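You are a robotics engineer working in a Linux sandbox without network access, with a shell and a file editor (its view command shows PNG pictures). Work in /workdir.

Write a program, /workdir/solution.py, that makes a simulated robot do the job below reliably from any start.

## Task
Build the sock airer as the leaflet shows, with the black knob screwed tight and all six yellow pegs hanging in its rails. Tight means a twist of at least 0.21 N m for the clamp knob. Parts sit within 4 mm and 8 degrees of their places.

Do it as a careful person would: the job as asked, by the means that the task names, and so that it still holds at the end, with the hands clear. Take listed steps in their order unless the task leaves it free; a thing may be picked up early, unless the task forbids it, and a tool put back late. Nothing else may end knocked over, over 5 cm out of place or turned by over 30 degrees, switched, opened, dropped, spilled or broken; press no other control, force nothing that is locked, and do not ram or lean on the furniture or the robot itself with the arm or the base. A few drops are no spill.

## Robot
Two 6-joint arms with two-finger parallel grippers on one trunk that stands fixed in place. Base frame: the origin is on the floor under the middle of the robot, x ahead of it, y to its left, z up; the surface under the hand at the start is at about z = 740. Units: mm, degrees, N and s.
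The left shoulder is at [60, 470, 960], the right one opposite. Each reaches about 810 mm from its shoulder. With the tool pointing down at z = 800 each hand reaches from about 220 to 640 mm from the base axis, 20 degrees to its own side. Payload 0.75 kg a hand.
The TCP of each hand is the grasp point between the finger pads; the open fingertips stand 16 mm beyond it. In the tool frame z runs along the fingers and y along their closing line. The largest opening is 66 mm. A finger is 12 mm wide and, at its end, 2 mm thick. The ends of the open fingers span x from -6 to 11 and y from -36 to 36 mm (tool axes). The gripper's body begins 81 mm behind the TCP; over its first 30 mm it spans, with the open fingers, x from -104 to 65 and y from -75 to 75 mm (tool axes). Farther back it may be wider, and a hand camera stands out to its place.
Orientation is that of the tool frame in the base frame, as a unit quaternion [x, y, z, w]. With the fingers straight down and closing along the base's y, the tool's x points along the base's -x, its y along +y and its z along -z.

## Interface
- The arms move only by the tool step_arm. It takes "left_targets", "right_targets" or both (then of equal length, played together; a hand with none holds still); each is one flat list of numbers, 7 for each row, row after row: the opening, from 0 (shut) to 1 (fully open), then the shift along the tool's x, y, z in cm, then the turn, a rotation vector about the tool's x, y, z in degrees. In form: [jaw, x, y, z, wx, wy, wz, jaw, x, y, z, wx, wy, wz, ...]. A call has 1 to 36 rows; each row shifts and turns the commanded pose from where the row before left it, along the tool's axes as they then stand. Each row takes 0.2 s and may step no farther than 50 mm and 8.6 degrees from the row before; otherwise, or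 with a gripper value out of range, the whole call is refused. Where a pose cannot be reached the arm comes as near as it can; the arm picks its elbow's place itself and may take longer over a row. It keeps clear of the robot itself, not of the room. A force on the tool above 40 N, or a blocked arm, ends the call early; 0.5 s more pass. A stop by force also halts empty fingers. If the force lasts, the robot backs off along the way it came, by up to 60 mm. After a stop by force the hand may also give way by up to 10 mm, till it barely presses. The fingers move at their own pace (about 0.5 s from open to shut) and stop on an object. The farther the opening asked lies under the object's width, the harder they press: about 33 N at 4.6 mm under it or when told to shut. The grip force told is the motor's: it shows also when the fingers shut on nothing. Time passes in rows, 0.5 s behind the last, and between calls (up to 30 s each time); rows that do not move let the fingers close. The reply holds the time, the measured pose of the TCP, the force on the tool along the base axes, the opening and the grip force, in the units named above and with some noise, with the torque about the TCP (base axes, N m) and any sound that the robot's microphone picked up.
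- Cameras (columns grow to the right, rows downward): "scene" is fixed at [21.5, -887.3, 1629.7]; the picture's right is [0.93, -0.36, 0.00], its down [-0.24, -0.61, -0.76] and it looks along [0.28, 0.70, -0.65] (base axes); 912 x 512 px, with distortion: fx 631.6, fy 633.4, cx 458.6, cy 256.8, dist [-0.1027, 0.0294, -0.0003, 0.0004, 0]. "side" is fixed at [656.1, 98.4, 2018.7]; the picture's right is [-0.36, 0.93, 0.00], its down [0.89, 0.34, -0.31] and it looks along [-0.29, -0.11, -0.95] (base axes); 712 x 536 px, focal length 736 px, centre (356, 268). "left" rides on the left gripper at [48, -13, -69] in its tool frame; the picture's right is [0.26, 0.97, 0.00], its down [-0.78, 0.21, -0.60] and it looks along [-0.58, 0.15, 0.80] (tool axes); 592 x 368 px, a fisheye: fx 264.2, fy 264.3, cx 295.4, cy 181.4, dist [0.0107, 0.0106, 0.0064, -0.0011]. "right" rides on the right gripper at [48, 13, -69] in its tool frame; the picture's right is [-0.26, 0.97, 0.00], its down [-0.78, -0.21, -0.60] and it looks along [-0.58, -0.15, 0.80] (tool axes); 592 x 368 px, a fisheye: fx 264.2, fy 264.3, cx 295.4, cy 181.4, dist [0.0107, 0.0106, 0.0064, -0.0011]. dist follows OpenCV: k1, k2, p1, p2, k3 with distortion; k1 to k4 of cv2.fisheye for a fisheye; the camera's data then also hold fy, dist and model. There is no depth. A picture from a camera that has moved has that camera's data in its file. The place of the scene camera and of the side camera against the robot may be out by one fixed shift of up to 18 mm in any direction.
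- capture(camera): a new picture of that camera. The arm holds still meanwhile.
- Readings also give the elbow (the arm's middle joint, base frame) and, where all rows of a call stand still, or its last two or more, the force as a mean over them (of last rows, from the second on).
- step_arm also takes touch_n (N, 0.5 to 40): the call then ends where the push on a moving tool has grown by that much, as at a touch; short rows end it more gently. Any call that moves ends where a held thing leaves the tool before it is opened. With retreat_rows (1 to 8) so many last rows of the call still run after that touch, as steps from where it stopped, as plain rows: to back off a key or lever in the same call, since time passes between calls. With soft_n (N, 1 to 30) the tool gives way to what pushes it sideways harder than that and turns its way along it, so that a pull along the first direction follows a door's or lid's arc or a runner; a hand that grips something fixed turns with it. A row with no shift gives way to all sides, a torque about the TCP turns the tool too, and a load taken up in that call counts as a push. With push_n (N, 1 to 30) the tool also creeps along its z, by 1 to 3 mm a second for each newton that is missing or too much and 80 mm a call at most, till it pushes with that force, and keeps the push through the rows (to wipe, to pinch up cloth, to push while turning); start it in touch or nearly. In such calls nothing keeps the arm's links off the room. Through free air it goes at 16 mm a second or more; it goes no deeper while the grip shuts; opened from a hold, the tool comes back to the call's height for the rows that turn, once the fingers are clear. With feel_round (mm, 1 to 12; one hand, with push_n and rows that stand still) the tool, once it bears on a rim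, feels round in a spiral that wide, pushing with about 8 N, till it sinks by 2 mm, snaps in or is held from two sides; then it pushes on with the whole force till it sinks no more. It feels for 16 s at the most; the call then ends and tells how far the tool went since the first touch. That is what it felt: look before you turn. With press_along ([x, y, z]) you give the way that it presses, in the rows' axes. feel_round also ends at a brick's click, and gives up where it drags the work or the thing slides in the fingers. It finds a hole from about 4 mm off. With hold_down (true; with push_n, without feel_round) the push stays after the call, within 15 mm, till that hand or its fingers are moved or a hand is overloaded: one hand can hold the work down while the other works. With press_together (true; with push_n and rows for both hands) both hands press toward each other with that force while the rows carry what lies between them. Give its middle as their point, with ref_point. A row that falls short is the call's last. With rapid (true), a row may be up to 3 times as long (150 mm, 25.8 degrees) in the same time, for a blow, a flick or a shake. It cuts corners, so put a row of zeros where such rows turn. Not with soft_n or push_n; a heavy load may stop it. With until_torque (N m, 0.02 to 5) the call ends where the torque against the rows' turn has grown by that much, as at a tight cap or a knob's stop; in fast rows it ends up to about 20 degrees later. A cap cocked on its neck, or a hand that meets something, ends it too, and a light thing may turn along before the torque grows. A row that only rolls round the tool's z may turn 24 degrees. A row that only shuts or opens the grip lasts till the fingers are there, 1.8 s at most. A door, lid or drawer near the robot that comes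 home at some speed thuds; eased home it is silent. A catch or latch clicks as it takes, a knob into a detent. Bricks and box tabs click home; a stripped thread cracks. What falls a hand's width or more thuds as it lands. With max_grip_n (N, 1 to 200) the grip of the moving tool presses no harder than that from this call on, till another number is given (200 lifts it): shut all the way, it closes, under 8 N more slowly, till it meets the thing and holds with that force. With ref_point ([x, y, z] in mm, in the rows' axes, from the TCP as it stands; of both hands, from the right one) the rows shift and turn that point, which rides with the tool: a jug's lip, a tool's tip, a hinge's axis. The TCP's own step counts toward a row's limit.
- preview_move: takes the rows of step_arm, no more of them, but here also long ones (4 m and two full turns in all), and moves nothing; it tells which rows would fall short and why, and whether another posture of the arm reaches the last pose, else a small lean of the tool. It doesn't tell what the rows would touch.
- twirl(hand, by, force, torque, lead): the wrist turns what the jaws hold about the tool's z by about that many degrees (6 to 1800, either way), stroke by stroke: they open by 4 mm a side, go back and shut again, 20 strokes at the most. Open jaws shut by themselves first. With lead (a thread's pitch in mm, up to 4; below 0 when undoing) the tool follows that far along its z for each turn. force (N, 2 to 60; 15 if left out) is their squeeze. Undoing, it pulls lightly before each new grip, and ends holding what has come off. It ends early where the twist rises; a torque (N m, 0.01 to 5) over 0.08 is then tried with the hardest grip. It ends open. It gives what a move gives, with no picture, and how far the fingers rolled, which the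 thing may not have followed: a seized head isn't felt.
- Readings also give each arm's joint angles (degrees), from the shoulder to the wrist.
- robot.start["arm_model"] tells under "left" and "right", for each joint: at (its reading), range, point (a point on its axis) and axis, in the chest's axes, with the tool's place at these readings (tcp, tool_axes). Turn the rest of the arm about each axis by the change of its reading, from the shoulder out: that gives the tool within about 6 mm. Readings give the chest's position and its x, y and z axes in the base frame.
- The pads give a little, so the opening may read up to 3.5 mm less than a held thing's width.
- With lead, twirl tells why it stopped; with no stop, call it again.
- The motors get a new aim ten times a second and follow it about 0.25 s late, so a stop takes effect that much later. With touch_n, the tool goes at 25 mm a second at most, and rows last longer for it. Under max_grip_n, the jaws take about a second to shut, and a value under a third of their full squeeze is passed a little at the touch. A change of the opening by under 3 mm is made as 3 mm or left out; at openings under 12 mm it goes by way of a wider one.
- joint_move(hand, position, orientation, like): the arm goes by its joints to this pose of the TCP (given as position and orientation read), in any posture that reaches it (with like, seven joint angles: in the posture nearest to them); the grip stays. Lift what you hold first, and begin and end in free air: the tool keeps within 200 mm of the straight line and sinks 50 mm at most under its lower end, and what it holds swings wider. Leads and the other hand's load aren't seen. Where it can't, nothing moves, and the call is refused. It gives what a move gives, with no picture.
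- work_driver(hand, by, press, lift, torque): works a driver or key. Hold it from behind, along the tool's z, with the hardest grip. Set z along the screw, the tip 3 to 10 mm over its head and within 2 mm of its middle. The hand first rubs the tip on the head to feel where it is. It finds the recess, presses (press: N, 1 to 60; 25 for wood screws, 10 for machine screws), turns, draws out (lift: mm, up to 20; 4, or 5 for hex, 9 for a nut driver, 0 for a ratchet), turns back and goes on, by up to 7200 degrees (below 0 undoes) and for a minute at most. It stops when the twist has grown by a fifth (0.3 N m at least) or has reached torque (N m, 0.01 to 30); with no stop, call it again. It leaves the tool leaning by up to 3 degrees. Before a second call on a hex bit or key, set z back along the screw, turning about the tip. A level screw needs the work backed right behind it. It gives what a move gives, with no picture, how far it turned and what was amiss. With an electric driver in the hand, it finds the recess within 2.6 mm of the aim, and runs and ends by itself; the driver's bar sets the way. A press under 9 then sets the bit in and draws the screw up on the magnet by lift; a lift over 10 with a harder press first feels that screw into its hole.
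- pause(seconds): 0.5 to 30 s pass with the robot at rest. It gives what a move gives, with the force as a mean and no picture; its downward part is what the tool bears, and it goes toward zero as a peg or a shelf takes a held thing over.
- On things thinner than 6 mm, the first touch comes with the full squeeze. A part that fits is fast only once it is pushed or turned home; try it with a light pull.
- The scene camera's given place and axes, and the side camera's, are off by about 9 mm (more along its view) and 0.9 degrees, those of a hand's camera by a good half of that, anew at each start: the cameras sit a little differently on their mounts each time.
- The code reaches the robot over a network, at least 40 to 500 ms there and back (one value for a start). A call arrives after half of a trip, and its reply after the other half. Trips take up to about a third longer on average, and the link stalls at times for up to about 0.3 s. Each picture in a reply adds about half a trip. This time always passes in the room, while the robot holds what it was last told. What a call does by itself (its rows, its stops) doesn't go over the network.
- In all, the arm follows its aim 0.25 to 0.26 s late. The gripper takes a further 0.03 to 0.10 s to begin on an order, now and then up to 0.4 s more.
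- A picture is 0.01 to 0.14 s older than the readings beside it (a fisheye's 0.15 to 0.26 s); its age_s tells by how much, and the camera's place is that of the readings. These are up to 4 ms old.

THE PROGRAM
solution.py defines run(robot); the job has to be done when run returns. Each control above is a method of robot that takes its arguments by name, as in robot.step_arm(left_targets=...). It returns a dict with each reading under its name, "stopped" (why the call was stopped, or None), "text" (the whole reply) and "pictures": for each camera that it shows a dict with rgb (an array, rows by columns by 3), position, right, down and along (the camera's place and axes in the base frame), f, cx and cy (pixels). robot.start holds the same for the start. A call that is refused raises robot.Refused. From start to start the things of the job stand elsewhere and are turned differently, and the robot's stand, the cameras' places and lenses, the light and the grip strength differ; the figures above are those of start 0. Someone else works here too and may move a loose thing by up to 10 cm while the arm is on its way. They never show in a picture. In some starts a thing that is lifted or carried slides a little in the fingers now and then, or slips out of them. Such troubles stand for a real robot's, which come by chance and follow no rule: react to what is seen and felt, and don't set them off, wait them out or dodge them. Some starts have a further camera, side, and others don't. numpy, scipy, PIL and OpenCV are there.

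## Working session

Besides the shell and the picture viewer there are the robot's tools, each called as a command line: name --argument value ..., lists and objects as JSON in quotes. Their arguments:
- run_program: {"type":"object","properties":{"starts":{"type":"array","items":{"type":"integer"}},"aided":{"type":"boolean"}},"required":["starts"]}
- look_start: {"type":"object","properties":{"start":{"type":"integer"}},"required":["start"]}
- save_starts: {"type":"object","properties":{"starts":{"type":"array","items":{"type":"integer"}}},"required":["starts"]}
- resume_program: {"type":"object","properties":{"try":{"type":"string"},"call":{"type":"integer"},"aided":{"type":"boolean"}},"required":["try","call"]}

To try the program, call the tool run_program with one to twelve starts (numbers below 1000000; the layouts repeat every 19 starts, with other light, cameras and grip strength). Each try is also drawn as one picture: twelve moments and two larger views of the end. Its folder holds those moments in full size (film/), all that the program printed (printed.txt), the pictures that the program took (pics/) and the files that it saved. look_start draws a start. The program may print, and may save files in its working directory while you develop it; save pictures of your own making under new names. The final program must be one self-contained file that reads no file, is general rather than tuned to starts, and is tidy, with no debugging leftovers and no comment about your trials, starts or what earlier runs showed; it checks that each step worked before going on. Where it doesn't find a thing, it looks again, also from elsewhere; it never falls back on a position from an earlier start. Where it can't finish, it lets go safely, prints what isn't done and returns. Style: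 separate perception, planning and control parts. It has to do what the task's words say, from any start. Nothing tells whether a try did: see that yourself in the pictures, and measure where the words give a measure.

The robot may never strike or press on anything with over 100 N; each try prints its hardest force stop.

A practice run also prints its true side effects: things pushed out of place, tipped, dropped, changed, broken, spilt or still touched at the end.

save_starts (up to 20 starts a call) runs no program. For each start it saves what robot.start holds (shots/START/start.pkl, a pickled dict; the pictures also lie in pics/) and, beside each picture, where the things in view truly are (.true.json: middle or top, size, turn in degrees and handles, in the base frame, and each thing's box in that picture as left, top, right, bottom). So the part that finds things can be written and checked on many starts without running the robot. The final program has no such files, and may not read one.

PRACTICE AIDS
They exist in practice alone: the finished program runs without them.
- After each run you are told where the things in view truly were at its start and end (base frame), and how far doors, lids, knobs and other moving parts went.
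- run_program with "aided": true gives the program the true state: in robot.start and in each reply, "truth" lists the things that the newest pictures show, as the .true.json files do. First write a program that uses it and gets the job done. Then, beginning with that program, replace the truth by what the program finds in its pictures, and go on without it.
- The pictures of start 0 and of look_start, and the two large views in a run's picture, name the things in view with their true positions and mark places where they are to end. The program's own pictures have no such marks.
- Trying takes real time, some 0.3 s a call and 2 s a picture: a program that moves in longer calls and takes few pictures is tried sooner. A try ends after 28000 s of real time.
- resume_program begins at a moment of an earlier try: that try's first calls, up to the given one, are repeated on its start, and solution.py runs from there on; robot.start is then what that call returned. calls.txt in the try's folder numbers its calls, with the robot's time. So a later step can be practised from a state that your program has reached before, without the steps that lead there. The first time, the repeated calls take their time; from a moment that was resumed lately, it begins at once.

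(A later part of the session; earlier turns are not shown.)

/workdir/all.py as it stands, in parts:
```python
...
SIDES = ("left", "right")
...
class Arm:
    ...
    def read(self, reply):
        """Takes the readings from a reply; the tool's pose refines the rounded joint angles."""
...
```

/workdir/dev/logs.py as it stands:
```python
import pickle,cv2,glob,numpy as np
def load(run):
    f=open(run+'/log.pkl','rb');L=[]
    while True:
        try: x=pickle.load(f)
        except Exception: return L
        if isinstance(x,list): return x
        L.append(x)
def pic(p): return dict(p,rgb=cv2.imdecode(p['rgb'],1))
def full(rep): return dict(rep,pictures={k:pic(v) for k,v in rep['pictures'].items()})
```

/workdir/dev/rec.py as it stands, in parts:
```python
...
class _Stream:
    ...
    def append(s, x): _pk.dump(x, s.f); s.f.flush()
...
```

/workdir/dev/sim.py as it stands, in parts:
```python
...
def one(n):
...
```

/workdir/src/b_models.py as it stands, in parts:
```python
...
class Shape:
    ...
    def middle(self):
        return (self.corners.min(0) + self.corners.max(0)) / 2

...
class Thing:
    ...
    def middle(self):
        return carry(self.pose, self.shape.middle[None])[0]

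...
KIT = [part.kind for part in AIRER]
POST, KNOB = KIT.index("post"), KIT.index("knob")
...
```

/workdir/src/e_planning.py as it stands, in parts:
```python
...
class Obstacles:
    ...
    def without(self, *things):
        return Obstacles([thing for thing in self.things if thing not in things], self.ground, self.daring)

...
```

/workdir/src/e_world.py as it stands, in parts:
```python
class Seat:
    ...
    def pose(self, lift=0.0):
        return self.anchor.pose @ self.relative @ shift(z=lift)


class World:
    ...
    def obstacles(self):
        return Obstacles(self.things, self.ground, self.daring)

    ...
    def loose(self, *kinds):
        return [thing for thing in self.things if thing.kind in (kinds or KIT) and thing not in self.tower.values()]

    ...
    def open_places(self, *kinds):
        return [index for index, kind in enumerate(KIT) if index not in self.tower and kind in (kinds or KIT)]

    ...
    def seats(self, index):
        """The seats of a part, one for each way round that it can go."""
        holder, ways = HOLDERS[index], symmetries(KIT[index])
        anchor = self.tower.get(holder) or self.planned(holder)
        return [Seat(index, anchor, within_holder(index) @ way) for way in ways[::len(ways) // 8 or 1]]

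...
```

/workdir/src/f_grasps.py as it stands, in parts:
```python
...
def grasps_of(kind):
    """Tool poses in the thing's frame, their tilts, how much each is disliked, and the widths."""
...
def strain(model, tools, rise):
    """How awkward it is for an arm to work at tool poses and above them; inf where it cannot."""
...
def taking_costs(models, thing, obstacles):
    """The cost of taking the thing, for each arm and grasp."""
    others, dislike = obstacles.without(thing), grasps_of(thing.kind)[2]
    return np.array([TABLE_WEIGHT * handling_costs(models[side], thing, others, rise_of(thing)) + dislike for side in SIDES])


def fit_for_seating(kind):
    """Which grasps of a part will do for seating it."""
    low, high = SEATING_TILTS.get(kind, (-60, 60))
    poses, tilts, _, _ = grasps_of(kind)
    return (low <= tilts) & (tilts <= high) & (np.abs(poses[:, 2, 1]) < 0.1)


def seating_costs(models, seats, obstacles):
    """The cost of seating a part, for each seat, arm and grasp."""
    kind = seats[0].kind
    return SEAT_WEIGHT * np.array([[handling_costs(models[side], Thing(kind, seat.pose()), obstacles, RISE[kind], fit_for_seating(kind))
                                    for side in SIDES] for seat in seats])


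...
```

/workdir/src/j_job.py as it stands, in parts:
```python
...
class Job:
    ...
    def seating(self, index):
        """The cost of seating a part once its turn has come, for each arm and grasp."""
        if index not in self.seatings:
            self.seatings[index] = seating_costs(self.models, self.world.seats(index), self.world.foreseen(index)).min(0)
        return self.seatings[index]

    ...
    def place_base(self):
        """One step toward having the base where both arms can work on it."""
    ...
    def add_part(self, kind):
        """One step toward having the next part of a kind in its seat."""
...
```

```bash
cd /workdir; cat src/j_job.py; cat dev/sim.py dev/rec.py dev/build.py
```

```text
# ======================================================================================
# The job
# ======================================================================================

# Joint angles of the left arm and openings with which its camera sees the whole table; the right arm mirrors them.
SURVEY = [([-60, 0, 100, 5, 76, -53], 33), ([-56, 28, 62, 20, 75, -100], 66), ([-37, 41, 39, -14, 86, -135], 66),
          ([-29, 36, 45, 0, 86, -2], 12), ([-32, 35, 48, 11, 86, 134], 33), ([-11, 35, 46, 2, 99, 67], 66),
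          ([15, 7, 90, -13, 90, 116], 50), ([-20, -21, 122, 11, 88, 51], 66)]
MOST_TROUBLES, MOST_REPEATS, MOST_STEPS = 14, 5, 160


class Job:
    """Decides what to do next from what is known, and does it."""

    def __init__(self, robot):
        self.arms = {side: Arm(robot, side) for side in SIDES}
        self.models = {side: arm.model for side, arm in self.arms.items()}
        self.world, self.refusal = None, robot.Refused
        self.seatings, self.relays = {}, collections.Counter()
        self.is_known = False

    def go(self, arm, joints):
        """Moves an empty hand; before anything is known of the table, it stays high over it."""
        if self.world:
            travel_to(arm, self.world, joints)
        else:
            unhindered(arm.follow([joints], learn=False))

    def sweep(self):
        """Pictures of the whole table from both hands."""
        views = []
        self.go(self.arms["right"], mirrored(PARKED, "right"))
        for side, arm in self.arms.items():
            for joints, opening in SURVEY[::1 if side == "left" else -1]:
                joints = mirrored(joints, side)
                if not self.world or Body(arm.model, opening).clearance(self.world.obstacles(), joints) > 12:
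                    arm.jaw = opening / 66
                    self.go(arm, joints)
                    views.append(arm.look())
            self.go(arm, mirrored(PARKED, side))
        return views

    def close_ups(self, points):
        """Pictures of places on the table from several sides."""
        views = []
        for point in points:
            for side, joints in places_to_look_from(self.models, point, self.world.obstacles()):
                arm = self.arm_for(side)
                arm.jaw = 1.0
                travel_to(arm, self.world, joints)
                views.append(arm.look())
        return views

    def take_stock(self):
        """Finds out where everything is. What is not found is looked for again from close by."""
        views = self.sweep()
        if self.world is None:
            calibrate(views)
            self.world = World([], None)
        world = self.world
        survey(views, world)
        if world.missing(KIT):
            points = sorted(world.ground.strangers(), key=lambda point: abs(point[1]))[:len(world.missing(KIT)) + 1]
            survey(views + self.close_ups(points + [part.middle() for part in stack_of(world.tower)[-1:]]), world)
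        self.seatings.clear()

    def arm_for(self, side):
        """One arm, once the other is out of the way."""
        for other, arm in self.arms.items():
            if other != side:
                park(arm, self.world)
        return self.arms[side]

    def relay(self, move):
        arm = self.arm_for(move.side)
        pick(arm, self.world, move.thing, move.grasp)
        put_down(arm, self.world, move.goal)

    def slide(self, move):
        slide_base(self.arm_for(move.side), self.world, move.thing, move.grasp, move.goal)

    def seat(self, move):
        arm = self.arm_for(move.side)
        pick(arm, self.world, move.thing, move.grasp)
        insert(arm, self.world, move.goal)

    def seating(self, index):
        """The cost of seating a part once its turn has come, for each arm and grasp."""
        if index not in self.seatings:
            self.seatings[index] = seating_costs(self.models, self.world.seats(index), self.world.foreseen(index)).min(0)
        return self.seatings[index]

    def relay_for(self, thing, index):
        """The best move of a loose part to a place where it hinders nothing and is handy when its turn comes."""
        world = self.world
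        way = [] if world.tower else way_of_base(world.loose("base")[0].pose, world.site)[::2]
        later = world.foreseen(index).plus(*world.loose(), *[Thing("base", pose) for pose in way])
        move = best_relay(self.models, thing, self.seating(index), world.obstacles(), later)
        TRACE("relay for", thing.kind, index, thing.middle()[:2], move.cost, move.side, move.goal[:2, 3] if move.side else None)
        return move

    def pairs(self, kind):
        """For the loose parts of a kind: the cost of seating each without a relay, the part, and its number."""
        world, indices = self.world, self.world.open_places(kind)
        pairs = pair_up(self.models, world.loose(kind), [self.seating(index) for index in indices], world.foreseen(indices[0]))
        return [(cost, thing, indices[k]) for cost, thing, k in pairs]

    def set_aside(self, thing, depth=0):
        move = self.relay_for(thing, next(index for _, other, index in self.pairs(thing.kind) if other is thing))
        if np.isfinite(move.cost):
            self.relay(move)
        else:
            self.free(thing, lambda obstacles: taking_costs(self.models, thing, obstacles).min(), depth)

    def free(self, thing, cost_among, depth=0):
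        """Moves away the loose part that most hinders the handling of a thing, or else plans a skewed grip."""
        obstacles = self.world.obstacles()
        near = sorted((other for other in self.world.loose() if other is not thing and other.kind != "base"),
                      key=lambda other: other.distance(thing.middle()[None])[0])[:4]
        costs = [cost_among(obstacles.without(other)) for other in near]
        TRACE("free", thing.kind, [t.kind for t in near], np.array(costs))
        if np.isinf(cost_among(obstacles.without(*near))):
            for thing.skew in (15, -15, 25, -25, 0):
                if thing.skew and np.isfinite(cost_among(obstacles.without(*near))):
                    return
            near = []
        if depth > 2 or not near:
            if self.world.daring < 9:
                self.world.daring += 3
                raise Rethink("there is little room")
            raise Trouble(f"no way to take the {thing.kind}")
        self.set_aside(near[int(np.argmin(costs))], depth + 1)

    def choose_site(self):
        world, base = self.world, self.world.loose("base")[0]
        loose = [thing for thing in world.loose() if thing is not base]
        fixed = world.obstacles().without(*world.loose())
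        for site in rank_sites(self.models, base, loose, fixed)[:60:3]:
            if np.isfinite(best_slide(self.models, base, site, fixed).cost):
                return site
        raise Trouble("no room to build")

    def place_base(self):
        """One step toward having the base where both arms can work on it."""
        world, base = self.world, self.world.loose("base")[0]
        if world.site is None:
            world.site = self.choose_site()
            TRACE("site", base.pose[:2, 3], world.site[:2, 3], heading(world.site[:3, 0]))
        ways = base.pose @ symmetries("base")
        distances, angles = gap(world.site, ways)
        if distances[0] < 12 and angles.min() < 12:
            base.pose = ways[angles.argmin()]
            world.tower[0] = base
            self.seatings.clear()
            return
        way = way_of_base(base.pose, world.site)[:, :2, 3]
        blockers = [thing for thing in world.loose() if thing is not base and lies_in_way(thing, way)]
        if blockers:
            return self.set_aside(min(blockers, key=lambda thing: taking_costs(self.models, thing, world.obstacles()).min()))
        move = best_slide(self.models, base, world.site, world.obstacles())
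        TRACE("slide", move.cost, move.side)
        if np.isfinite(move.cost):
            self.slide(move)
        else:
            self.free(base, lambda obstacles: best_slide(self.models, base, world.site, obstacles).cost)

    def lay_out(self):
        """Moves a small part that would be hard to get at, or to hand over, once the rails are up."""
        pairs = [pair for kind in ("peg", "knob", "disc") if self.world.loose(kind) for pair in self.pairs(kind)]
        for cost, thing, index in sorted(pairs, key=lambda pair: -pair[0]):
            if cost > self.seating(index).min() + 3 * RELAY_COST and self.relays[index] < (3 if cost < DEAD_END else 6):
                move = self.relay_for(thing, index)
                if move.cost < min(cost, DEAD_END):
                    self.relays[index] += 1
                    self.relay(move)
                    return True
        return False

    def add_part(self, kind):
        """One step toward having the next part of a kind in its seat."""
        world, models = self.world, self.models
        if KIT.index(kind) <= KIT.index("red rail") and self.lay_out():
            return
        obstacles, moves = world.obstacles(), []
        for _, thing, index in self.pairs(kind):
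            seats = world.seats(index)
            costs = seating_costs(models, seats, obstacles.without(thing)) + taking_costs(models, thing, obstacles)
            moves.append((cheapest(costs, thing, seats), index))
        move, index = min(moves, key=lambda entry: entry[0].cost)
        TRACE("direct", kind, index, move.thing.middle()[:2], move.cost, move.side)
        if move.cost > self.seating(index).min() + 2 * RELAY_COST:
            relays = [(self.relay_for(other.thing, k), k) for other, k in moves if other is move or np.isinf(move.cost)]
            relay, k = min(relays, key=lambda entry: entry[0].cost)
            if relay.cost + 2 * self.relays[k] < move.cost and self.relays[k] < 8:
                self.relays[k] += 1
                return self.relay(relay)
        if np.isfinite(move.cost):
            self.seat(move)
        else:
            self.free(move.thing, lambda others: taking_costs(models, move.thing, others).min())

    def screw(self):
        costs = {side: strain(arm.model, over_knob(arm, self.world, 15), 30) for side, arm in self.arms.items()}
        screw_knob(self.arm_for(min(costs, key=costs.get)), self.world)
        self.world.is_tight = True

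    def undone(self):
        """The steps of the leaflet that are still to do."""
        world = self.world or World([], None)
        steps = [KIT[index] for index in world.open_places()]
        if not world.is_tight:
            steps.insert(len([step for step in steps if step != "peg"]), "tightening")
        return steps

    def step(self):
        step = self.undone()[0]
        if step == "tightening":
            self.screw()
        elif not self.world.loose(step):
            raise Trouble(f"the {step} is not to be seen")
        elif step == "base":
            self.place_base()
        else:
            self.add_part(step)

    def clear_hands(self):
        for arm in self.arms.values() if self.world else ():
            empty_hand(arm, self.world)
            park(arm, self.world)

    def leave(self):
        """Gets both hands clear; a hand that cannot put its load down properly just opens."""
        for arm in self.arms.values() if self.world else ():
            for action in (empty_hand, drop_load, park):
                try:
                    action(arm, self.world)
                except (Trouble, self.refusal) as trouble:
                    print("Trouble:", trouble)

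    def advance(self):
        """Does the next step, planning it anew as often as a close look shows things to be other than thought."""
        for _ in range(MOST_REPEATS):
            try:
                return self.step()
            except Rethink as news:
                TRACE("RETHINK", str(news))
                reason = str(news)
        raise Trouble(reason)

    def build(self):
        """Does step after step. After any trouble, and at the end, it frees the hands and looks over the table again."""
        troubles = []
        for _ in range(MOST_STEPS):
            CHECK(self)
            try:
                if not self.is_known:
                    self.clear_hands()
                    self.take_stock()
                    self.is_known = True
                elif self.undone():
                    self.advance()
                    self.is_known = bool(self.undone())
                else:
                    break
            except (Trouble, self.refusal) as trouble:
                print("Trouble:", trouble)
                TRACE("TROUBLE", str(trouble), [f.name for f in _tb.extract_tb(trouble.__traceback__)][2:])
                troubles.append((str(trouble), self.undone()))
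                self.is_known = False
                if len(troubles) > MOST_TROUBLES or troubles.count(troubles[-1]) > MOST_REPEATS:
                    break


def run(robot):
    job = Job(robot)
    job.build()
    job.leave()
    print("Not done: " + ", ".join(job.undone()) if job.undone() else "The airer is built.")
exec(open('/workdir/dev/layouts.py').read().split("if __name__")[0])
from multiprocessing import Pool
OUT=[]
def TRACE(*a,**k): OUT.append(' '.join('%.1f'%x if isinstance(x,float) else str(x) for x in a))
def fake_world(n):
    tr=layout_truth(n);things=truth_things(tr)
    for t in tr:
        if t['tilt']>20: things.append(Thing('peg',shift(*t['centre'][:2])@turn('z',t['yaw'])@resting_poses('peg')[1]))
    if not any(t.kind=='post block' for t in things): p=[t for t in things if t.kind=='post'][0];things.append(Thing('post block',p.pose@shift(z=-6)))
    if not any(t.kind=='cover' for t in things): b=[t for t in things if t.kind=='peg block'][0];things.append(Thing('cover',shift(b.pose[0,3]+55,b.pose[1,3]-220,740)))
    c=[t for t in things if t.kind=='cover'][0].pose[:2,3];dx,dy=c-[410,-415]
    g=Ground.__new__(Ground);g.step=6.;g.origin=TABLE_BOUNDS[0];x,y=np.meshgrid(np.arange(180,780,6.),np.arange(-600,600,6.),indexing='ij')
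    g.table=(x>255+dx)&(y<350+dy);g.heights=np.zeros(x.shape)
    g.heights[(x>584+dx)&(y>-150+dy)&(y<270+dy)]=20
    g.heights[(abs(x-490-dx)<45)&(abs(y+510-dy)<45)]=270;g.heights[(abs(x-380-dx)<20)&(abs(y+510-dy)<20)]=110;g.heights[(y<-570+dy)]=100;g.heights[(x>580+dx)&(y<-490+dy)]=280
    g.wall=255+dx+520;g.fill_in();return World(things,g),(dx,dy)
class Sim(Job):
    def __init__(s,w):
        s.models={h:ArmModel(h) for h in SIDES};s.world=w;s.seatings={};s.relays=collections.Counter();s.log=[]
    def info(s,m,pose):
        T=pose@m.grasp.pose;q=s.models[m.side].joints(T);return '%s%.0f/%.0f'%(m.side[0],angle_between(T[:3,2],-Z),q[2])
    def relay(s,m): s.log.append('~'+m.thing.kind[:4]);m.thing.pose=m.goal
    def slide(s,m): s.log.append('slide'+s.info(m,m.goal));m.thing.pose=m.goal
    def seat(s,m): s.log.append(m.thing.kind[:4].upper()+s.info(m,m.goal.pose(ENTRY[m.thing.kind])));s.world.add(m.thing,m.goal)
REAL={0:1007,1:39,13:123456,**{k:k for k in (2,3,4,5,6,7,8,9,11)}}
def one(n):
    OUT.clear();w,d=fake_world(n)
    if n in REAL:
        g=pickle.load(open(f'/workdir/runs/007_start{REAL[n]}/world.pkl','rb'))[2];lab,c=ndimage.label(g.heights)
        for k in range(1,c+1):
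            if (lab==k).sum()<70 and np.argwhere(lab==k)[:,1].mean()*6-600>-400: g.heights[lab==k]=0
        solid=g.heights[...,None]>np.arange(60)*6;g.free=(ndimage.distance_transform_edt(~solid,6)-3).astype(np.float32);w.ground=g
    j=Sim(w);t0=time.time();err=''
    try:
        for _ in range(36):
            if not w.open_places(): break
            j.place_base() if not w.tower else j.add_part(KIT[w.open_places()[0]])
        else: err='LOOP'
    except Trouble as e: err=str(e)
    open(f'/workdir/view/sim{n}.txt','w').write('\n'.join(OUT))
    return f'{n} {np.round(d,-1)} site {w.site[:2,3]} {heading(w.site[:3,0]):.0f} {time.time()-t0:.0f}s {err} '+' '.join(j.log)
if __name__=='__main__':
    with Pool(2) as p:
        for r in p.imap(one,[int(a) for a in sys.argv[1:]] or range(19)): print(r,flush=True)

# ---- dev only: recorder -------------------------------------------------------------
import pickle as _pk, time as _tm, traceback as _tb, os as _os, sys as _sys, io as _io
np.set_printoptions(suppress=True, linewidth=200, precision=2)
cv2.setNumThreads(1)
class _Stream:
    def __init__(s): s.f = open("log.pkl", "wb")
    def append(s, x): _pk.dump(x, s.f); s.f.flush()
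class Recorder:
    now = None
    def __init__(s, robot, first=0):
        s._r = robot; s.start = robot.start; s.Refused = robot.Refused; s.calls = first; s.time = robot.start.get("time")
        s.log = _Stream(); s.log.append(("start", {}, s._strip(robot.start))); s.trace = open("trace.txt", "w", buffering=1); s.shots = 0; Recorder.now = s
    def _strip(s, rep):
        out = dict(rep)
        out["pictures"] = {k: dict(v, rgb=cv2.imencode(".png", v["rgb"], [cv2.IMWRITE_PNG_COMPRESSION, 1])[1]) for k, v in rep.get("pictures", {}).items()}
        return out
    def note(s, tag, **kw): s.log.append(("note", dict(kw, tag=tag), None))
    def __getattr__(s, name):
        if name.startswith("__"): raise AttributeError(name)
        def call(**kw):
            s.calls += 1
            try: rep = getattr(s._r, name)(**kw)
            except s.Refused as e:
                s.log.append((name, kw, str(e))); TRACE("REFUSED", name, str(e)); raise
            s.time = rep.get("time", s.time)
            extra = [l for l in rep["text"].split("\n") if not l.startswith(("time", "left", "right", "chest", "stops so far"))]
            if extra and name != "capture": TRACE("says", name, extra)
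            s.log.append((name, kw, s._strip(rep))); return rep
        return call
    def save(s): s.log.f.close()
def _draw(v, things, sc=2, gamma=.8):
    im = cv2.resize((255 * (v.image[..., ::-1] / 255) ** gamma).astype(np.uint8), None, fx=sc, fy=sc, interpolation=cv2.INTER_CUBIC)
    for t in things:
        s = EdgeSamples.of(v, t, things)
        if len(s.points) < 2: continue
        s.match(1)
        for p, o, w in zip(s.pixels, s.offsets, s.weights): cv2.circle(im, tuple(np.round(((p + .5) * sc - .5) * 16).astype(int)), int(7 * sc), (255, 0, 255) if w > 0 and abs(o) < .9 else (255, 255, 0), -1, cv2.LINE_AA, 4)
    return im[::-1, ::-1].copy()
def TRACE(*a, view=None, things=()):
    r = Recorder.now
    if r is None: return
    tag = ""
    if view is not None:
        r.shots += 1; tag = " [v%03d]" % r.shots; cv2.imwrite("v%03d.jpg" % r.shots, _draw(view, list(things)), [cv2.IMWRITE_JPEG_QUALITY, 88])
        r.note("view", n=r.shots, call=r.calls, camera=view.camera.copy(), tool=view.tool.copy(), joints=view.joints, opening=view.opening, side=view.model.side, errors=view.model.errors.copy(), things=[(t.kind, t.pose.copy()) for t in things])
    print("%4d %6.1f %4.0f" % (r.calls, r.time, _tm.process_time()), *("%.2f" % x if isinstance(x, float) else x for x in a), tag, file=r.trace)
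class _P(_pk.Pickler):
    def persistent_id(s, o):
        if isinstance(o, Recorder): return "robot"
        if o is Recorder.now.Refused: return "refused"
        if isinstance(o, np.ndarray) and o.shape == (368, 592, 3): return "rgb"
        if isinstance(o, Ground):
            if not hasattr(o, "path"):
                o.path = _os.path.abspath("ground%d.pkl" % Recorder.now.calls); _pk.dump(o.__dict__, open(o.path, "wb"))
            return "ground:" + o.path
        if isinstance(o, Shape): return "shape:" + next(k for k, v in SHAPES.items() if v is o)
        if isinstance(o, type) and globals().get(o.__name__) is o: return "class:" + o.__name__
class _U(_pk.Unpickler):
    def persistent_load(s, p):
        if p == "refused": return Recorder.now.Refused if Recorder.now else KeyError
        if p == "rgb": return np.zeros((368, 592, 3), np.uint8)
        if p.startswith("ground:"):
            g = Ground.__new__(Ground); g.__dict__.update(_pk.load(open(p[7:], "rb"))); return g
        return Recorder.now if p == "robot" else SHAPES[p[6:]] if p.startswith("shape:") else globals()[p[6:]]
    def find_class(s, m, n): return globals()[n] if m == "__main__" else super().find_class(m, n)
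def CHECK(state):
    r = Recorder.now; _P(open("cp%d.pkl" % r.calls, "wb")).dump(state); TRACE("checkpoint", r.calls)
def RESTORE(path): return _U(open(path, "rb")).load()
def shoulder_torque(arm):
    return float(np.cross((arm.reading[:3, 3] - SHOULDERS[arm.side]) / 1000, arm.force) @ -turn("z", arm.joints[0])[:3, 1])
"""build.py dev [run call] [extra.py] | final"""
import sys,glob,re
src=''.join(open(f).read() for f in sorted(glob.glob('/workdir/src/*.py')))
if sys.argv[1]=='final':
    src=''.join(l for l in src.splitlines(True) if not re.match(r'\s*(TRACE|CHECK)\(',l))
    open('/workdir/solution.py','w').write(src)
else:
    a=sys.argv[2:];extra=open(a.pop()).read() if a and a[-1].endswith('.py') else ''
    cp=repr(f'/workdir/runs/{a[0]}/cp{a[1]}.pkl') if a else None
    open('/workdir/solution.py','w').write(src+open('/workdir/dev/rec.py').read()+f'''
def main(job):
    job.build(); job.leave()
    print("Not done: " + ", ".join(job.undone()) if job.undone() else "The airer is built.")
{extra}
def run(robot):
    import resource
    r = Recorder(robot, {a[1] if a else 0})
    try: main(RESTORE({cp}) if {cp} else Job(r))
    except Exception: print(_tb.format_exc()[-700:]); TRACE(_tb.format_exc())
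    finally: r.save(); print("cpu", round(_tm.process_time()), "MB", resource.getrusage(0).ru_maxrss >> 10, "calls", r.calls, "t", r.time)
''')
```

```bash
cd /workdir/dev; export OMP_NUM_THREADS=1; head -20 layouts.py; cat lib.py; cat t44.py; time timeout 560 python sim.py 0 1 2 3 4 5 6 7 8 9
```

```text
exec(open('/workdir/dev/lib.py').read())
def layout_truth(n):
    T={}
    for f in sorted(glob.glob(f'/workdir/shots/{n}/pics/*.true.json')):
        for t in json.load(open(f))['things']:
            T.setdefault((t['name'],round(t['centre'][0]),round(t['centre'][1])),t)
    return list(T.values())
if __name__=='__main__':
    ims=[]
    for n in range(19):
        tr=layout_truth(n);im=np.full((300,560,3),40,np.uint8)
        px=lambda p:np.round(np.stack([(450-p[...,1])*.55,(750-p[...,0])*.55],-1)).astype(np.int32)
        for s in SHOULDERS.values():
            for r in (450,540): cv2.circle(im,tuple(px(s[:2])),int(r*.55),(70,70,70),1)
        for t in truth_things(tr):
            col={'plain':(200,200,200),'blue':(255,120,0),'red':(0,0,255),'yellow':(0,255,255),'black':(255,0,255),'wood':(60,120,180),'clear':(200,255,200)}[t.shape.colour]
            for h in t.hulls(): cv2.polylines(im,[cv2.convexHull(px(h[:,:2]))],True,col)
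        oth=[t['name'] for t in tr if t['name'] not in KIND]
        cv2.putText(im,f'{n} n={len(truth_things(tr))}',(5,15),0,.5,(255,255,255));ims.append(im)
        print(n,len(tr),set(oth),[t['name'] for t in tr if t['tilt']>5])
import sys,glob,pickle,time,json
sys.path[:0]=['/workdir/dev','/workdir']
exec(compile(''.join(open(f).read() for f in sorted(glob.glob('/workdir/src/*.py'))),'/workdir/all.py','exec'))
open('/workdir/all.py','w').write(''.join(open(f).read() for f in sorted(glob.glob('/workdir/src/*.py'))))
def TRACE(*a,**k): pass
def CHECK(*a): pass
from logs import load,full,pic
from mont import mont
np.set_printoptions(suppress=True,linewidth=220,precision=2)
cv2.setNumThreads(1)
KIND={'airer base':'base','airer post':'post','square hub':'hub','white rail':'white rail','red rail':'red rail','sock peg':'peg','round clamp disc':'disc','clamp knob':'knob','peg block':'peg block','post block':'post block','roller cover':'cover'}
def tcp(rep,h): return pose_of(Rotation.from_quat(rep[h+'_orientation']).as_matrix(),rep[h+'_position'])
def campose(p): return pose_of(Rotation.from_matrix(np.c_[p['right'],p['down'],p['along']]).as_matrix(),p['position'])
def survey_views(run,use_cam=True):
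    L=load(run);models={h:ArmModel(h) for h in SIDES};views=[];st=L[0][2];truth={}
    rm={h:inverse(tcp(st,h))@campose(st['pictures'][h]) for h in SIDES}
    for n,k,r in L:
        if isinstance(r,dict):
            for t in r.get('truth',[]): truth.setdefault((t['name'],round(t['centre'][0]/8),round(t['centre'][1]/8)),t)
        if n in('step_arm','start'): last=r
        if n=='capture':
            h=k['camera'];p=pic(r['pictures'][h]);T=campose(p)@inverse(rm[h]) if use_cam else tcp(last,h)
            views.append(View(p,models[h],solve_joints(SHOULDERS[h],T),last[h+'_width']))
    return models,views,list(truth.values())
def truth_things(truth):
    return [Thing(KIND[t['name']],shift(*t['centre'][:2],t['foot_top_z'][0])@turn('z',t['yaw'])) for t in truth if t['name'] in KIND and t['tilt']<5]
def draw(v,things,sc=2,gamma=.8,match=False):
    im=cv2.resize((255*(v.image[...,::-1]/255)**gamma).astype(np.uint8),None,fx=sc,fy=sc,interpolation=cv2.INTER_CUBIC)
    for t in things:
        s=EdgeSamples.of(v,t,things)
        if len(s.points)<2: continue
        s.match(1)
        for p,o,w in zip(s.pixels,s.offsets,s.weights): cv2.circle(im,tuple(np.round(((p+.5)*sc-.5)*16).astype(int)),int(6*sc),(255,0,255) if w>0 and abs(o)<.9 or not match else (255,255,0),-1,cv2.LINE_AA,4)
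    return im[::-1,::-1].copy()
def calibrated(run):
    models,views,truth=survey_views(run);e,c,th=pickle.load(open('/workdir/dev/cal7.pkl','rb'))[run]
    for h in SIDES: models[h].errors=e[h].copy()
    for v,cc in zip(views,c): v.place(cc);v.mask_fingers()
    return models,views,[Thing(k,p) for k,p in th],truth
def compare(things,truth):
    tt=[t for t in truth if t['name'] in KIND];A=[];B=[]
    for t in things:
        if t.kind in('base','hub','disc','red rail','white rail','post block'):
            c=[x for x in tt if KIND[x['name']]==t.kind]
            if c: A.append(t.middle()[:2]);B.append(c[0]['centre'][:2])
    A=np.array(A);B=np.array(B);a=A-A.mean(0);b=B-B.mean(0);th=np.degrees(np.arctan2((a[:,0]*b[:,1]-a[:,1]*b[:,0]).sum(),(a*b).sum()))
    G=shift(*B.mean(0))@turn('z',th)@shift(*-A.mean(0));out=[]
    for t in things:
        c=[x for x in tt if KIND[x['name']]==t.kind];m=carry(G,t.middle()[None])[0]
        if not c: continue
        x=min(c,key=lambda x:length(m[:2]-x['centre'][:2]));p=360/len(symmetries(t.kind));dy=(heading((G@t.pose)[:3,0])-x['yaw']+p/2)%p-p/2
        e=length(m[:2]-x['centre'][:2])
        if e>2.5 or (p>20 and abs(dy)>7) or (t.pose[2,2]<.9)!=(x['tilt']>20): out.append(f"{t.kind} {e:.1f}mm {dy:.0f}deg up{t.pose[2,2]:.1f}/{x['tilt']}")
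    return f'n={len(things)} gauge {B.mean(0)-A.mean(0)} {th:.1f}',out
def topview(g,things):
    im=np.zeros(g.heights.shape+(3,),np.uint8);im[g.table]=(0,80,0);hm=cv2.applyColorMap(np.clip(g.heights*.9,0,255).astype(np.uint8),cv2.COLORMAP_JET);im[g.heights>0]=hm[g.heights>0]
    im=cv2.resize(im,None,fx=3,fy=3,interpolation=cv2.INTER_NEAREST)
    for t in things:
        for h in t.hulls(): cv2.polylines(im,[cv2.convexHull((((h[:,:2]-g.origin)/g.step+.5)*3)[:,::-1].astype(np.int32))],True,(255,255,255))
    return im[::-1,::-1].copy()
import re
def watch_views(run):
    tags={int(m[2]):int(m[1]) for l in open(run+'/trace.txt') for m in [re.match(r'\s*(\d+).* watch .*\[v(\d+)\]',l)] if m}
    L=load(run)
    for n,k,r in L:
        if n=='capture': p=r['pictures'][k['camera']]
        if n=='note' and k['tag']=='view' and k['n'] in tags:
            m=ArmModel(k['side']);m.errors=k['errors'];v=View(pic(p),m,k['joints'],k['opening']);th=[Thing(*t) for t in k['things']];held=None
            last=th[-1]
            if len(th)>1 and last.distance(carry(k['tool'],PAD[None]))[0]<1 and k['opening']<np.max(GRIPS[last.kind][2])+2:
                held=th.pop();held.pose=v.tool@inverse(k['tool'])@held.pose;v.hidden|=v.covered_by(held.hulls())
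            tower={}
            for t in th:
                if t.kind=='peg':
                    i=min(range(7,13),key=lambda i:length((tower[HOLDERS[i]].pose@within_holder(i))[:3,3]-t.pose[:3,3]))
                else: i=KIT.index(t.kind)
                tower[i]=t
            yield k['n'],tags[k['n']],v,tower,held
def crop(v,things,point,sc=4,r=(60,50)):
    im=draw(v,things,sc,.8,True);p=v.project(point[None])[0];h,w=im.shape[:2];x,y=int(w-p[0]*sc),int(h-p[1]*sc)
    im=cv2.copyMakeBorder(im,400,400,400,400,0);return im[400+y-r[1]*sc:400+y+r[1]*sc,400+x-r[0]*sc:400+x+r[0]*sc].copy()
def logged_views(run):
    L=load(run);out={}
    for n,k,r in L:
        if n=='capture': p=pic(r['pictures'][k['camera']])
        if n=='note' and k['tag']=='view':
            m=ArmModel(k['side']);m.errors=k['errors'];out[k['n']]=(View(p,m,k['joints'],k['opening']),[Thing(*t) for t in k['things']],k)
    return out
import io as _io
class _U(pickle.Unpickler):
    def persistent_load(s,p):
        if p=='refused': return KeyError
        if p=='rgb': return np.zeros((368,592,3),np.uint8)
        if p.startswith('ground:'):
            g=Ground.__new__(Ground);g.__dict__.update(pickle.load(open(p[7:],'rb')));return g
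        return None if p=='robot' else SHAPES[p[6:]] if p.startswith('shape:') else globals()[p[6:]]
    def find_class(s,m,n): return globals()[n] if m=='__main__' else super().find_class(m,n)
def restore(run,call): return _U(open(f'{run}/cp{call}.pkl','rb')).load()
def checkpoints(run): return sorted(int(re.search(r'cp(\d+)',f)[1]) for f in glob.glob(run+'/cp*.pkl'))
def views_between(run,a,b,models,L=None):
    L=L or load(run);st=L[0][2];rm={h:inverse(tcp(st,h))@campose(st['pictures'][h]) for h in SIDES};c=0;out=[];last=st
    for n,k,r in L[1:]:
        if n=='note': continue
        c+=1
        if n=='capture':
            if a<c<=b:
                h=k['camera'];p=pic(r['pictures'][h]);v=View(p,models[h],solve_joints(SHOULDERS[h],campose(p)@inverse(rm[h])),last[h+'_width']);v.call=c;out.append(v)
        elif isinstance(r,dict): last=r
    return out
import lib
from lib import *
from multiprocessing import Pool
def one(a):
    s,a,b=a;run=f'/workdir/runs/032_start{s}';job=restore(run,a);w=job.world;views=views_between(run,a,b,job.models)[-16:];out=[]
    if s==0 and a==256:
        post=[t for t in logged_views(run)[38][1] if t.kind=='post'][0];w.things.append(post)
    lib.TRACE=lambda *x,**k:out.append(' '.join(f'{k[:5]}{v*100:.0f}' for k,v in x[1]) if x[0]=='still there' else f'{x[1]}:{x[2]:.0f}/{x[3]*100:.0f}/{x[4]*100:.0f}' if x[0]=='in seat' else f'{x[1:3]}' if x[0]=='stock' else '')
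    t0=time.time();survey(views,w);return f'{s}/{a} {time.time()-t0:.0f}s '+' '.join(out)
with Pool(2) as p:
    for r in p.imap(one,[(0,256,299),(1,545,581),(1,610,646),(5,231,268),(9,444,480),(9,571,608),(14,304,341)]): print(r)
0 [0. 0.] site [324. -36.] 150 29s  ~peg ~knob ~disc slider23/101 ~peg POSTr8/75 HUBr15/79 WHITl15/68 RED l23/60 DISCr15/74 KNOBr15/78 PEGr0/83 PEGl8/72 PEGl23/60 PEGr8/63 PEGr23/56 PEGr23/57
1 [0. 0.] site [324. -36.] 150 32s  ~knob ~disc slidel23/77 ~peg ~peg POSTr8/75 HUBr15/79 WHITl15/65 RED l23/58 DISCl23/67 KNOBr15/78 PEGr0/83 PEGl8/72 PEGr15/55 PEGr8/54 PEGr8/58 PEGl8/48multiprocessing.pool.RemoteTraceback: 
"""
Traceback (most recent call last):
  File "/workdir/dev/sim.py", line 37, in one
    j.place_base() if not w.tower else j.add_part(KIT[w.open_places()[0]])
                                       ~~~~~~~~~~^^^^^^^^^^^^^^^^^^^^^^^^^
  File "/workdir/all.py", line 2541, in add_part
    self.free(move.thing, lambda others: taking_costs(models, move.thing, others).min())
    ~~~~~~~~~^^^^^^^^^^^^^^^^^^^^^^^^^^^^^^^^^^^^^^^^^^^^^^^^^^^^^^^^^^^^^^^^^^^^^^^^^^^
  File "/workdir/all.py", line 2471, in free
    raise Rethink("there is little room")
Rethink: there is little room
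"""

The above exception was the direct cause of the following exception:

Traceback (most recent call last):
  File "/workdir/dev/sim.py", line 44, in <module>
    for r in p.imap(one,[int(a) for a in sys.argv[1:]] or range(19)): print(r,flush=True)
             ~~~~~~^^^^^^^^^^^^^^^^^^^^^^^^^^^^^^^^^^^^^^^^^^^^^^^^^
Rethink: there is little room

real	1m5.042s
user	1m56.388s
sys	0m1.544s
```

```bash
cd /workdir/dev; export OMP_NUM_THREADS=1; python - <<'E'
exec(open('ed.py').read())
s=open('sim.py').read()
s=s.replace("""            j.place_base() if not w.tower else j.add_part(KIT[w.open_places()[0]])
""","""            if KNOB in w.tower: w.is_tight=True
            try: j.place_base() if not w.tower else j.add_part(KIT[w.open_places()[0]])
            except Rethink: j.log.append('DARE')
""")
open('sim.py','w').write(s)
E
cat ed.py; time timeout 570 python sim.py 2 3 4 5 6 7 8 9 10 11 12 13 14 15 16 17 18
```

```text
def sub(p,a,b,n=1):
    p='/workdir/src/'+p.removesuffix('.py')+'.py' if '/' not in p else p
    s=open(p).read();assert s.count(a)>=1,(p,a);open(p,'w').write(s.replace(a,b) if n==0 else s.replace(a,b,n))
def cut(p,start,end,new):
    p='/workdir/src/'+p.removesuffix('.py')+'.py' if '/' not in p else p
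    s=open(p).read();a=s.index(start);b=s.index(end,a+1) if end else len(s);open(p,'w').write(s[:a]+new+s[b:])
2 [ 0. 50.] site [324.  36.] 60 34s no way to take the peg ~knob ~disc slidel8/84 ~peg ~peg ~peg POSTr15/62 HUBr23/68 WHITl8/70 RED l0/75 DISCl15/78 KNOBl15/78 PEGl0/79 PEGl0/71 PEGr0/72 PEGr15/74 PEGl15/72 DARE DARE DARE
3 [0. 0.] site [324. -36.] 150 26s  ~peg ~peg slider15/93 ~peg ~peg POSTr8/75 HUBr15/79 WHITl15/65 RED l23/60 DISCl23/67 KNOBr15/78 PEGr0/83 PEGl8/72 PEGl23/60 PEGr0/53 PEGr15/55 PEGr8/58
4 [  0. -50.] site [324. -60.] 165 26s  ~peg ~knob slider15/88 ~disc POSTr0/74 HUBr8/76 WHITl23/58 RED l23/63 DISCr8/75 KNOBr8/75 PEGr0/71 PEGr8/70 PEGl23/67 PEGr0/88 PEGr23/67 PEGr30/66
5 [ 0. 50.] site [324.  36.] 60 58s no way to take the peg ~peg ~peg ~knob ~disc slidel15/85 ~peg POSTr15/62 ~hub HUBr23/68 WHITl0/67 RED l0/75 DISCl15/78 KNOBl15/78 PEGl0/79 PEGl0/71 PEGr15/74 PEGr23/97 ~peg ~peg ~peg ~peg ~peg ~peg ~peg ~peg ~peg PEGr30/49 DARE DARE DARE
6 [50.  0.] site [372. -36.] 75 32s  ~knob ~disc slider23/91 ~peg POSTr15/74 ~peg ~peg HUBr15/69 ~whit WHITl30/64 RED l23/63 DISCr15/68 KNOBr15/69 PEGr0/80 PEGl23/67 PEGr0/67 PEGr8/55 PEGl30/64 PEGr30/50
7 [ 0. 50.] site [336.  36.] 60 33s no way to take the peg ~peg ~disc slidel15/89 ~peg ~peg ~peg POSTr15/60 ~peg HUBr23/66 WHITl8/68 RED l0/73 DISCl15/76 KNOBl15/76 PEGr8/79 PEGl0/69 PEGr15/73 PEGl0/79 PEGl8/71 DARE DARE DARE
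8 [50. 50.] site [372.  36.] 60 34s no way to take the peg ~knob ~disc slidel23/77 ~peg ~peg ~peg POSTr15/51 ~peg HUBr15/43 WHITl8/58 RED l0/66 DISCl15/69 KNOBl15/69 PEGl0/74 PEGr15/66 PEGl8/60 PEGr15/82 PEGl15/60 DARE DARE DARE
9 [-50.  50.] site [276.  12.] 165 24s  ~disc slidel8/83 ~peg POSTr15/78 HUBr15/72 WHITl0/71 RED l0/74 DISCl8/70 KNOBr15/72 PEGl0/78 PEGr0/76 PEGr8/59 PEGr8/59 PEGr30/52 PEGr30/49
10 [ 50. -50.] site [384. -84.] 165 27s no way to take the peg ~knob ~disc slider23/87 ~peg POSTr8/75 HUBr8/70 ~whit WHITr23/77 ~red  RED r15/90 DISCr15/79 KNOBr15/79 PEGr0/81 PEGr0/70 PEGr0/66 PEGr30/59 PEGr8/52 DARE DARE DARE
11 [  0. 100.] site [324.  60.] 60 34s  ~peg ~disc slidel0/84 ~peg ~peg ~peg POSTr15/52 HUBr30/71 WHITl0/73 RED l0/80 DISCl8/76 KNOBr23/60 PEGl0/85 PEGl0/77 PEGr8/74 PEGr15/67 PEGl30/73 PEGl0/72
12 [ 0. 50.] site [336.  36.] 60 24s no way to take the peg ~peg ~knob slidel23/85 ~peg POSTr15/60 ~hub HUBr23/66 WHITl8/68 RED l0/69 DISCl15/76 KNOBl15/76 PEGl0/69 PEGl0/79 PEGl15/69 PEGr30/91 PEGr8/60 DARE DARE DARE
13 [0. 0.] site [324.  48.] 60 40s no way to take the peg ~disc slider23/78 ~peg ~peg ~peg ~peg POSTr15/58 HUBr23/64 WHITl0/71 RED l23/81 DISCl8/72 KNOBr23/60 PEGl0/74 PEGr8/77 PEGr15/71 PEGl8/89 PEGl8/76 DARE DARE DARE
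14 [  0. 150.] site [420. 168.] 60 38s  slidel0/89 ~peg ~disc ~peg ~peg ~peg ~peg ~post POSTl0/80 HUBl38/81 WHITl0/76 RED l23/107 DISCl8/80 KNOBl30/99 PEGl0/92 PEGl0/71 PEGl0/72 PEGl0/64 PEGl15/65 PEGl23/69
15 [ 50. -50.] site [384. -84.] 165 27s  ~peg ~knob slider23/87 ~peg POSTr15/84 HUBr8/70 ~whit WHITr23/77 ~red  RED r15/90 DISCl38/63 KNOBr15/78 PEGr0/81 PEGr0/70 PEGr8/68 PEGr30/67 PEGr15/55 PEGr30/59
16 [0. 0.] site [336. -36.] 75 27s  ~peg ~disc slidel23/72 ~peg POSTr8/72 HUBr15/76 WHITl15/60 RED l15/60 DISCr15/75 KNOBl30/74 PEGr0/87 PEGr0/73 PEGl15/70 PEGl23/66 PEGr8/69 PEGr30/59
17 [0. 0.] site [336. -36.] 75 25s  ~peg ~knob slidel23/72 ~peg ~peg POSTr8/72 HUBr15/76 WHITl15/58 RED l8/49 DISCl23/66 KNOBr15/75 PEGr0/87 PEGr0/73 PEGl15/70 PEGr8/61 PEGl30/73 PEGr30/59
18 [  0. -50.] site [336. -48.] 165 23s  ~knob ~disc slider23/85 ~peg POSTr8/76 HUBr8/70 WHITl23/60 RED l30/71 DISCr15/78 KNOBr15/79 PEGr0/82 PEGr0/65 PEGr0/63 PEGl23/68 PEGr23/61 PEGr30/60
real	4m30.611s
user	8m18.289s
sys	0m4.691s
```

```bash
cd /workdir/dev; export OMP_NUM_THREADS=1; tail -8 ../view/sim2.txt; echo; tail -8 ../view/sim10.txt; cat > t50.py <<'E'
import sys
exec(open('/workdir/dev/sim.py').read().split("if __name__")[0].replace("    open(f'/workdir/view/sim","    global J;J=j\n    open(f'/workdir/view/sim"))
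print(one(int(sys.argv[1])))
w=J.world;i=w.open_places()[0];t=w.loose('peg')[0]
print(i,t.middle(),w.seats(i)[0].pose()[:3,3])
print('take',taking_costs(J.models,t,w.obstacles()).min(1))
print('seat',seating_costs(J.models,w.seats(i),w.obstacles().without(t)).min((0,2)))
print('seat cached',J.seating(i).min(1))
for side in SIDES:
    for s in w.seats(i):
        tools=s.pose()@grasps_of('peg')[0];c=np.where(fit_for_seating('peg'),strain(J.models[side],tools,62),np.inf);print(side,c.min())
E
timeout 500 python t50.py 2; diff <(cat src_ctx6/f_grasps.py) ../src/f_grasps.py | head -120
```

```text
direct peg 11 [ 495. -342.] inf left
free peg [] []
direct peg 11 [ 495. -342.] inf left
free peg [] []
direct peg 11 [ 495. -342.] inf left
free peg [] []
direct peg 11 [ 495. -342.] inf left
free peg [] []
direct peg 11 [ 482. -184.] inf left
free peg [] []
direct peg 11 [ 482. -184.] inf left
free peg [] []
direct peg 11 [ 482. -184.] inf left
free peg [] []
direct peg 11 [ 482. -184.] inf left
free peg [] []13c13,14
< # For each kind: the points where the pads may go, the closing directions, and the widths there.
---
> # For each kind: the points where the pads may go, the turns that bring y onto a closing direction, and the widths there.
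> RAIL_GRIPS = ([(x, 0, 9) for x in (28, -28, 40, -40)], [*turn("z", [0, 180]), *ON_SIDE @ turn("z", [0, 180])], (25, 25, 18, 18))
18,19c19,20
<     "white rail": ([(x, 0, 9) for x in (28, -28, 40, -40)], (0, 180), 25),
<     "red rail": ([(x, 0, 9) for x in (28, -28, 40, -40)], (0, 180), 25),
---
>     "white rail": RAIL_GRIPS,
>     "red rail": RAIL_GRIPS,
33,36c34,37
<     points, yaws, widths = GRIPS[kind]
<     grasps = []
<     for (rank, point), yaw, tilt in itertools.product(enumerate(points), yaws, np.arange(-135, 136, 7.5)):
<         pose = shift(*point) @ turn("z", yaw) @ POINTING_DOWN @ turn("y", tilt) @ shift(*-PAD)
---
>     points, closings, widths = GRIPS[kind]
>     ways, grasps = zip(closings, np.resize(widths, len(closings))), []
>     for (rank, point), (closing, width), tilt in itertools.product(enumerate(points), ways, np.arange(-180, 180, 7.5)):
>         pose = shift(*point) @ closing @ POINTING_DOWN @ turn("y", tilt) @ shift(*-PAD)
40c41
<         grasps.append((shift(z=max(0, 2.5 - lowest)) @ pose, tilt, dislike, np.resize(widths, 2)[int(yaw % 180 > 0)]))
---
>         grasps.append((shift(z=max(0, 2.5 - lowest)) @ pose, tilt, dislike, width))
58c59,60
<     stretch = np.maximum(75 - joints[..., 2].min(0), 0)
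---
>     excess = [(75 - joints[..., 2].min(0)) / 14, (joints[0, ..., 2] - 115) / 14, (np.abs(joints[0, ..., 3]) - 25) / 25,
>               angle_between(tools[..., :3, 2], -Z) / 25]
60c62
<     cost = (stretch / 14) ** 2 + 8 / (np.abs(margin) + 3) + (angle_between(tools[..., :3, 2], -Z) / 25) ** 2 + 0.6 * camera_on_top
---
>     cost = (np.maximum(excess, 0) ** 2).sum(0) + 8 / (np.abs(margin) + 3) + 0.6 * camera_on_top
75c77
<         costs[able] += np.where(lowest > 0, 4 / (np.abs(lowest) + 1) + 8 / (np.abs(room[[3, 5]].min(0)) + 2), np.inf)
---
>         costs[able] += np.where(lowest > 0, 10 / (np.abs(lowest) + 2) + 8 / (np.abs(room[[3, 5]].min(0)) + 2), np.inf)
88c90,91
<     return (low <= grasps_of(kind)[1]) & (grasps_of(kind)[1] <= high)
---
>     poses, tilts, _, _ = grasps_of(kind)
>     return (low <= tilts) & (tilts <= high) & (np.abs(poses[:, 2, 1]) < 0.1)
111,112c114,116
<     is_upright = poses[free, 2, 2] > 0.9
<     return poses[free], 40 / np.minimum(gaps[free], 45) + (12 * is_upright if thing.kind == "post" else 3 * ~is_upright)
---
>     is_tall = np.ptp(carry(poses[free], thing.shape.corners)[..., 2], axis=1) > 100
>     is_tipped = (poses[free, 2, 2] < 0.9) & (thing.kind != "post")
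>     return poses[free], 40 / np.minimum(gaps[free], 45) + 12 * is_tall + 3 * is_tipped
120c124
<     pairs = np.argwhere((np.abs(closing) < 0.2) & (pointing < -0.48) & (length(wrists) < 610))
---
>     pairs = np.argwhere((np.abs(closing) < 0.2) & (pointing < -0.35) & (length(wrists) < 610))Traceback (most recent call last):
  File "/workdir/dev/t50.py", line 2, in <module>
    exec(open('/workdir/dev/sim.py').read().split("if __name__")[0].replace("    open(f'/workdir/view/sim","    global J;J=j\n    open(f'/workdir/view/sim"))
    ~~~~^^^^^^^^^^^^^^^^^^^^^^^^^^^^^^^^^^^^^^^^^^^^^^^^^^^^^^^^^^^^^^^^^^^^^^^^^^^^^^^^^^^^^^^^^^^^^^^^^^^^^^^^^^^^^^^^^^^^^^^^^^^^^^^^^^^^^^^^^^^^^^^^^^^^^
  File "<string>", line 1
    exec(open('/workdir/dev/layouts.py').read().split("
                                                      ^
SyntaxError: unterminated string literal (detected at line 1)
```

```bash
cd /workdir/dev; export OMP_NUM_THREADS=1; python - <<'E'
s=open('sim.py').read().replace("    open(f'/workdir/view/sim","    global J;J=j\n    open(f'/workdir/view/sim");open('sim.py','w').write(s)
s=open('t50.py').read().split('\n',2)[2];open('t50.py','w').write("import sys,sim\nfrom sim import *\n"+s.replace("w=J.world","J=sim.J;w=J.world"))
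E
timeout 500 python t50.py 2; grep -n "direct peg" ../view/sim2.txt
```

```text
2 [ 0. 50.] site [324.  36.] 60 32s no way to take the peg ~knob ~disc slidel8/84 ~peg ~peg ~peg POSTr15/62 HUBr23/68 WHITl8/70 RED l0/75 DISCl15/78 KNOBl15/78 PEGl0/79 PEGl0/71 PEGr0/72 PEGr15/74 PEGl15/72 DARE DARE DARE
11 [ 495.   -342.    772.15] [397.79  -6.6  886.  ]
take [ inf 1.82]
seat [7.78  inf]
seat cached [inf inf]
left 2.352789490184517
left 2.352789490184517
right 1.784872470581599
right 1.784872470581599
14:direct peg 12 [282. 186.] 5.2 left
15:direct peg 10 [456. 372.] 5.4 left
16:direct peg 7 [ 284. -161.] 5.4 right
17:direct peg 8 [ 379. -248.] 6.1 right
18:direct peg 9 [480.  84.] 7.5 left
19:direct peg 11 [ 495. -342.] inf left
21:direct peg 11 [ 495. -342.] inf left
23:direct peg 11 [ 495. -342.] inf left
25:direct peg 11 [ 495. -342.] inf left
```

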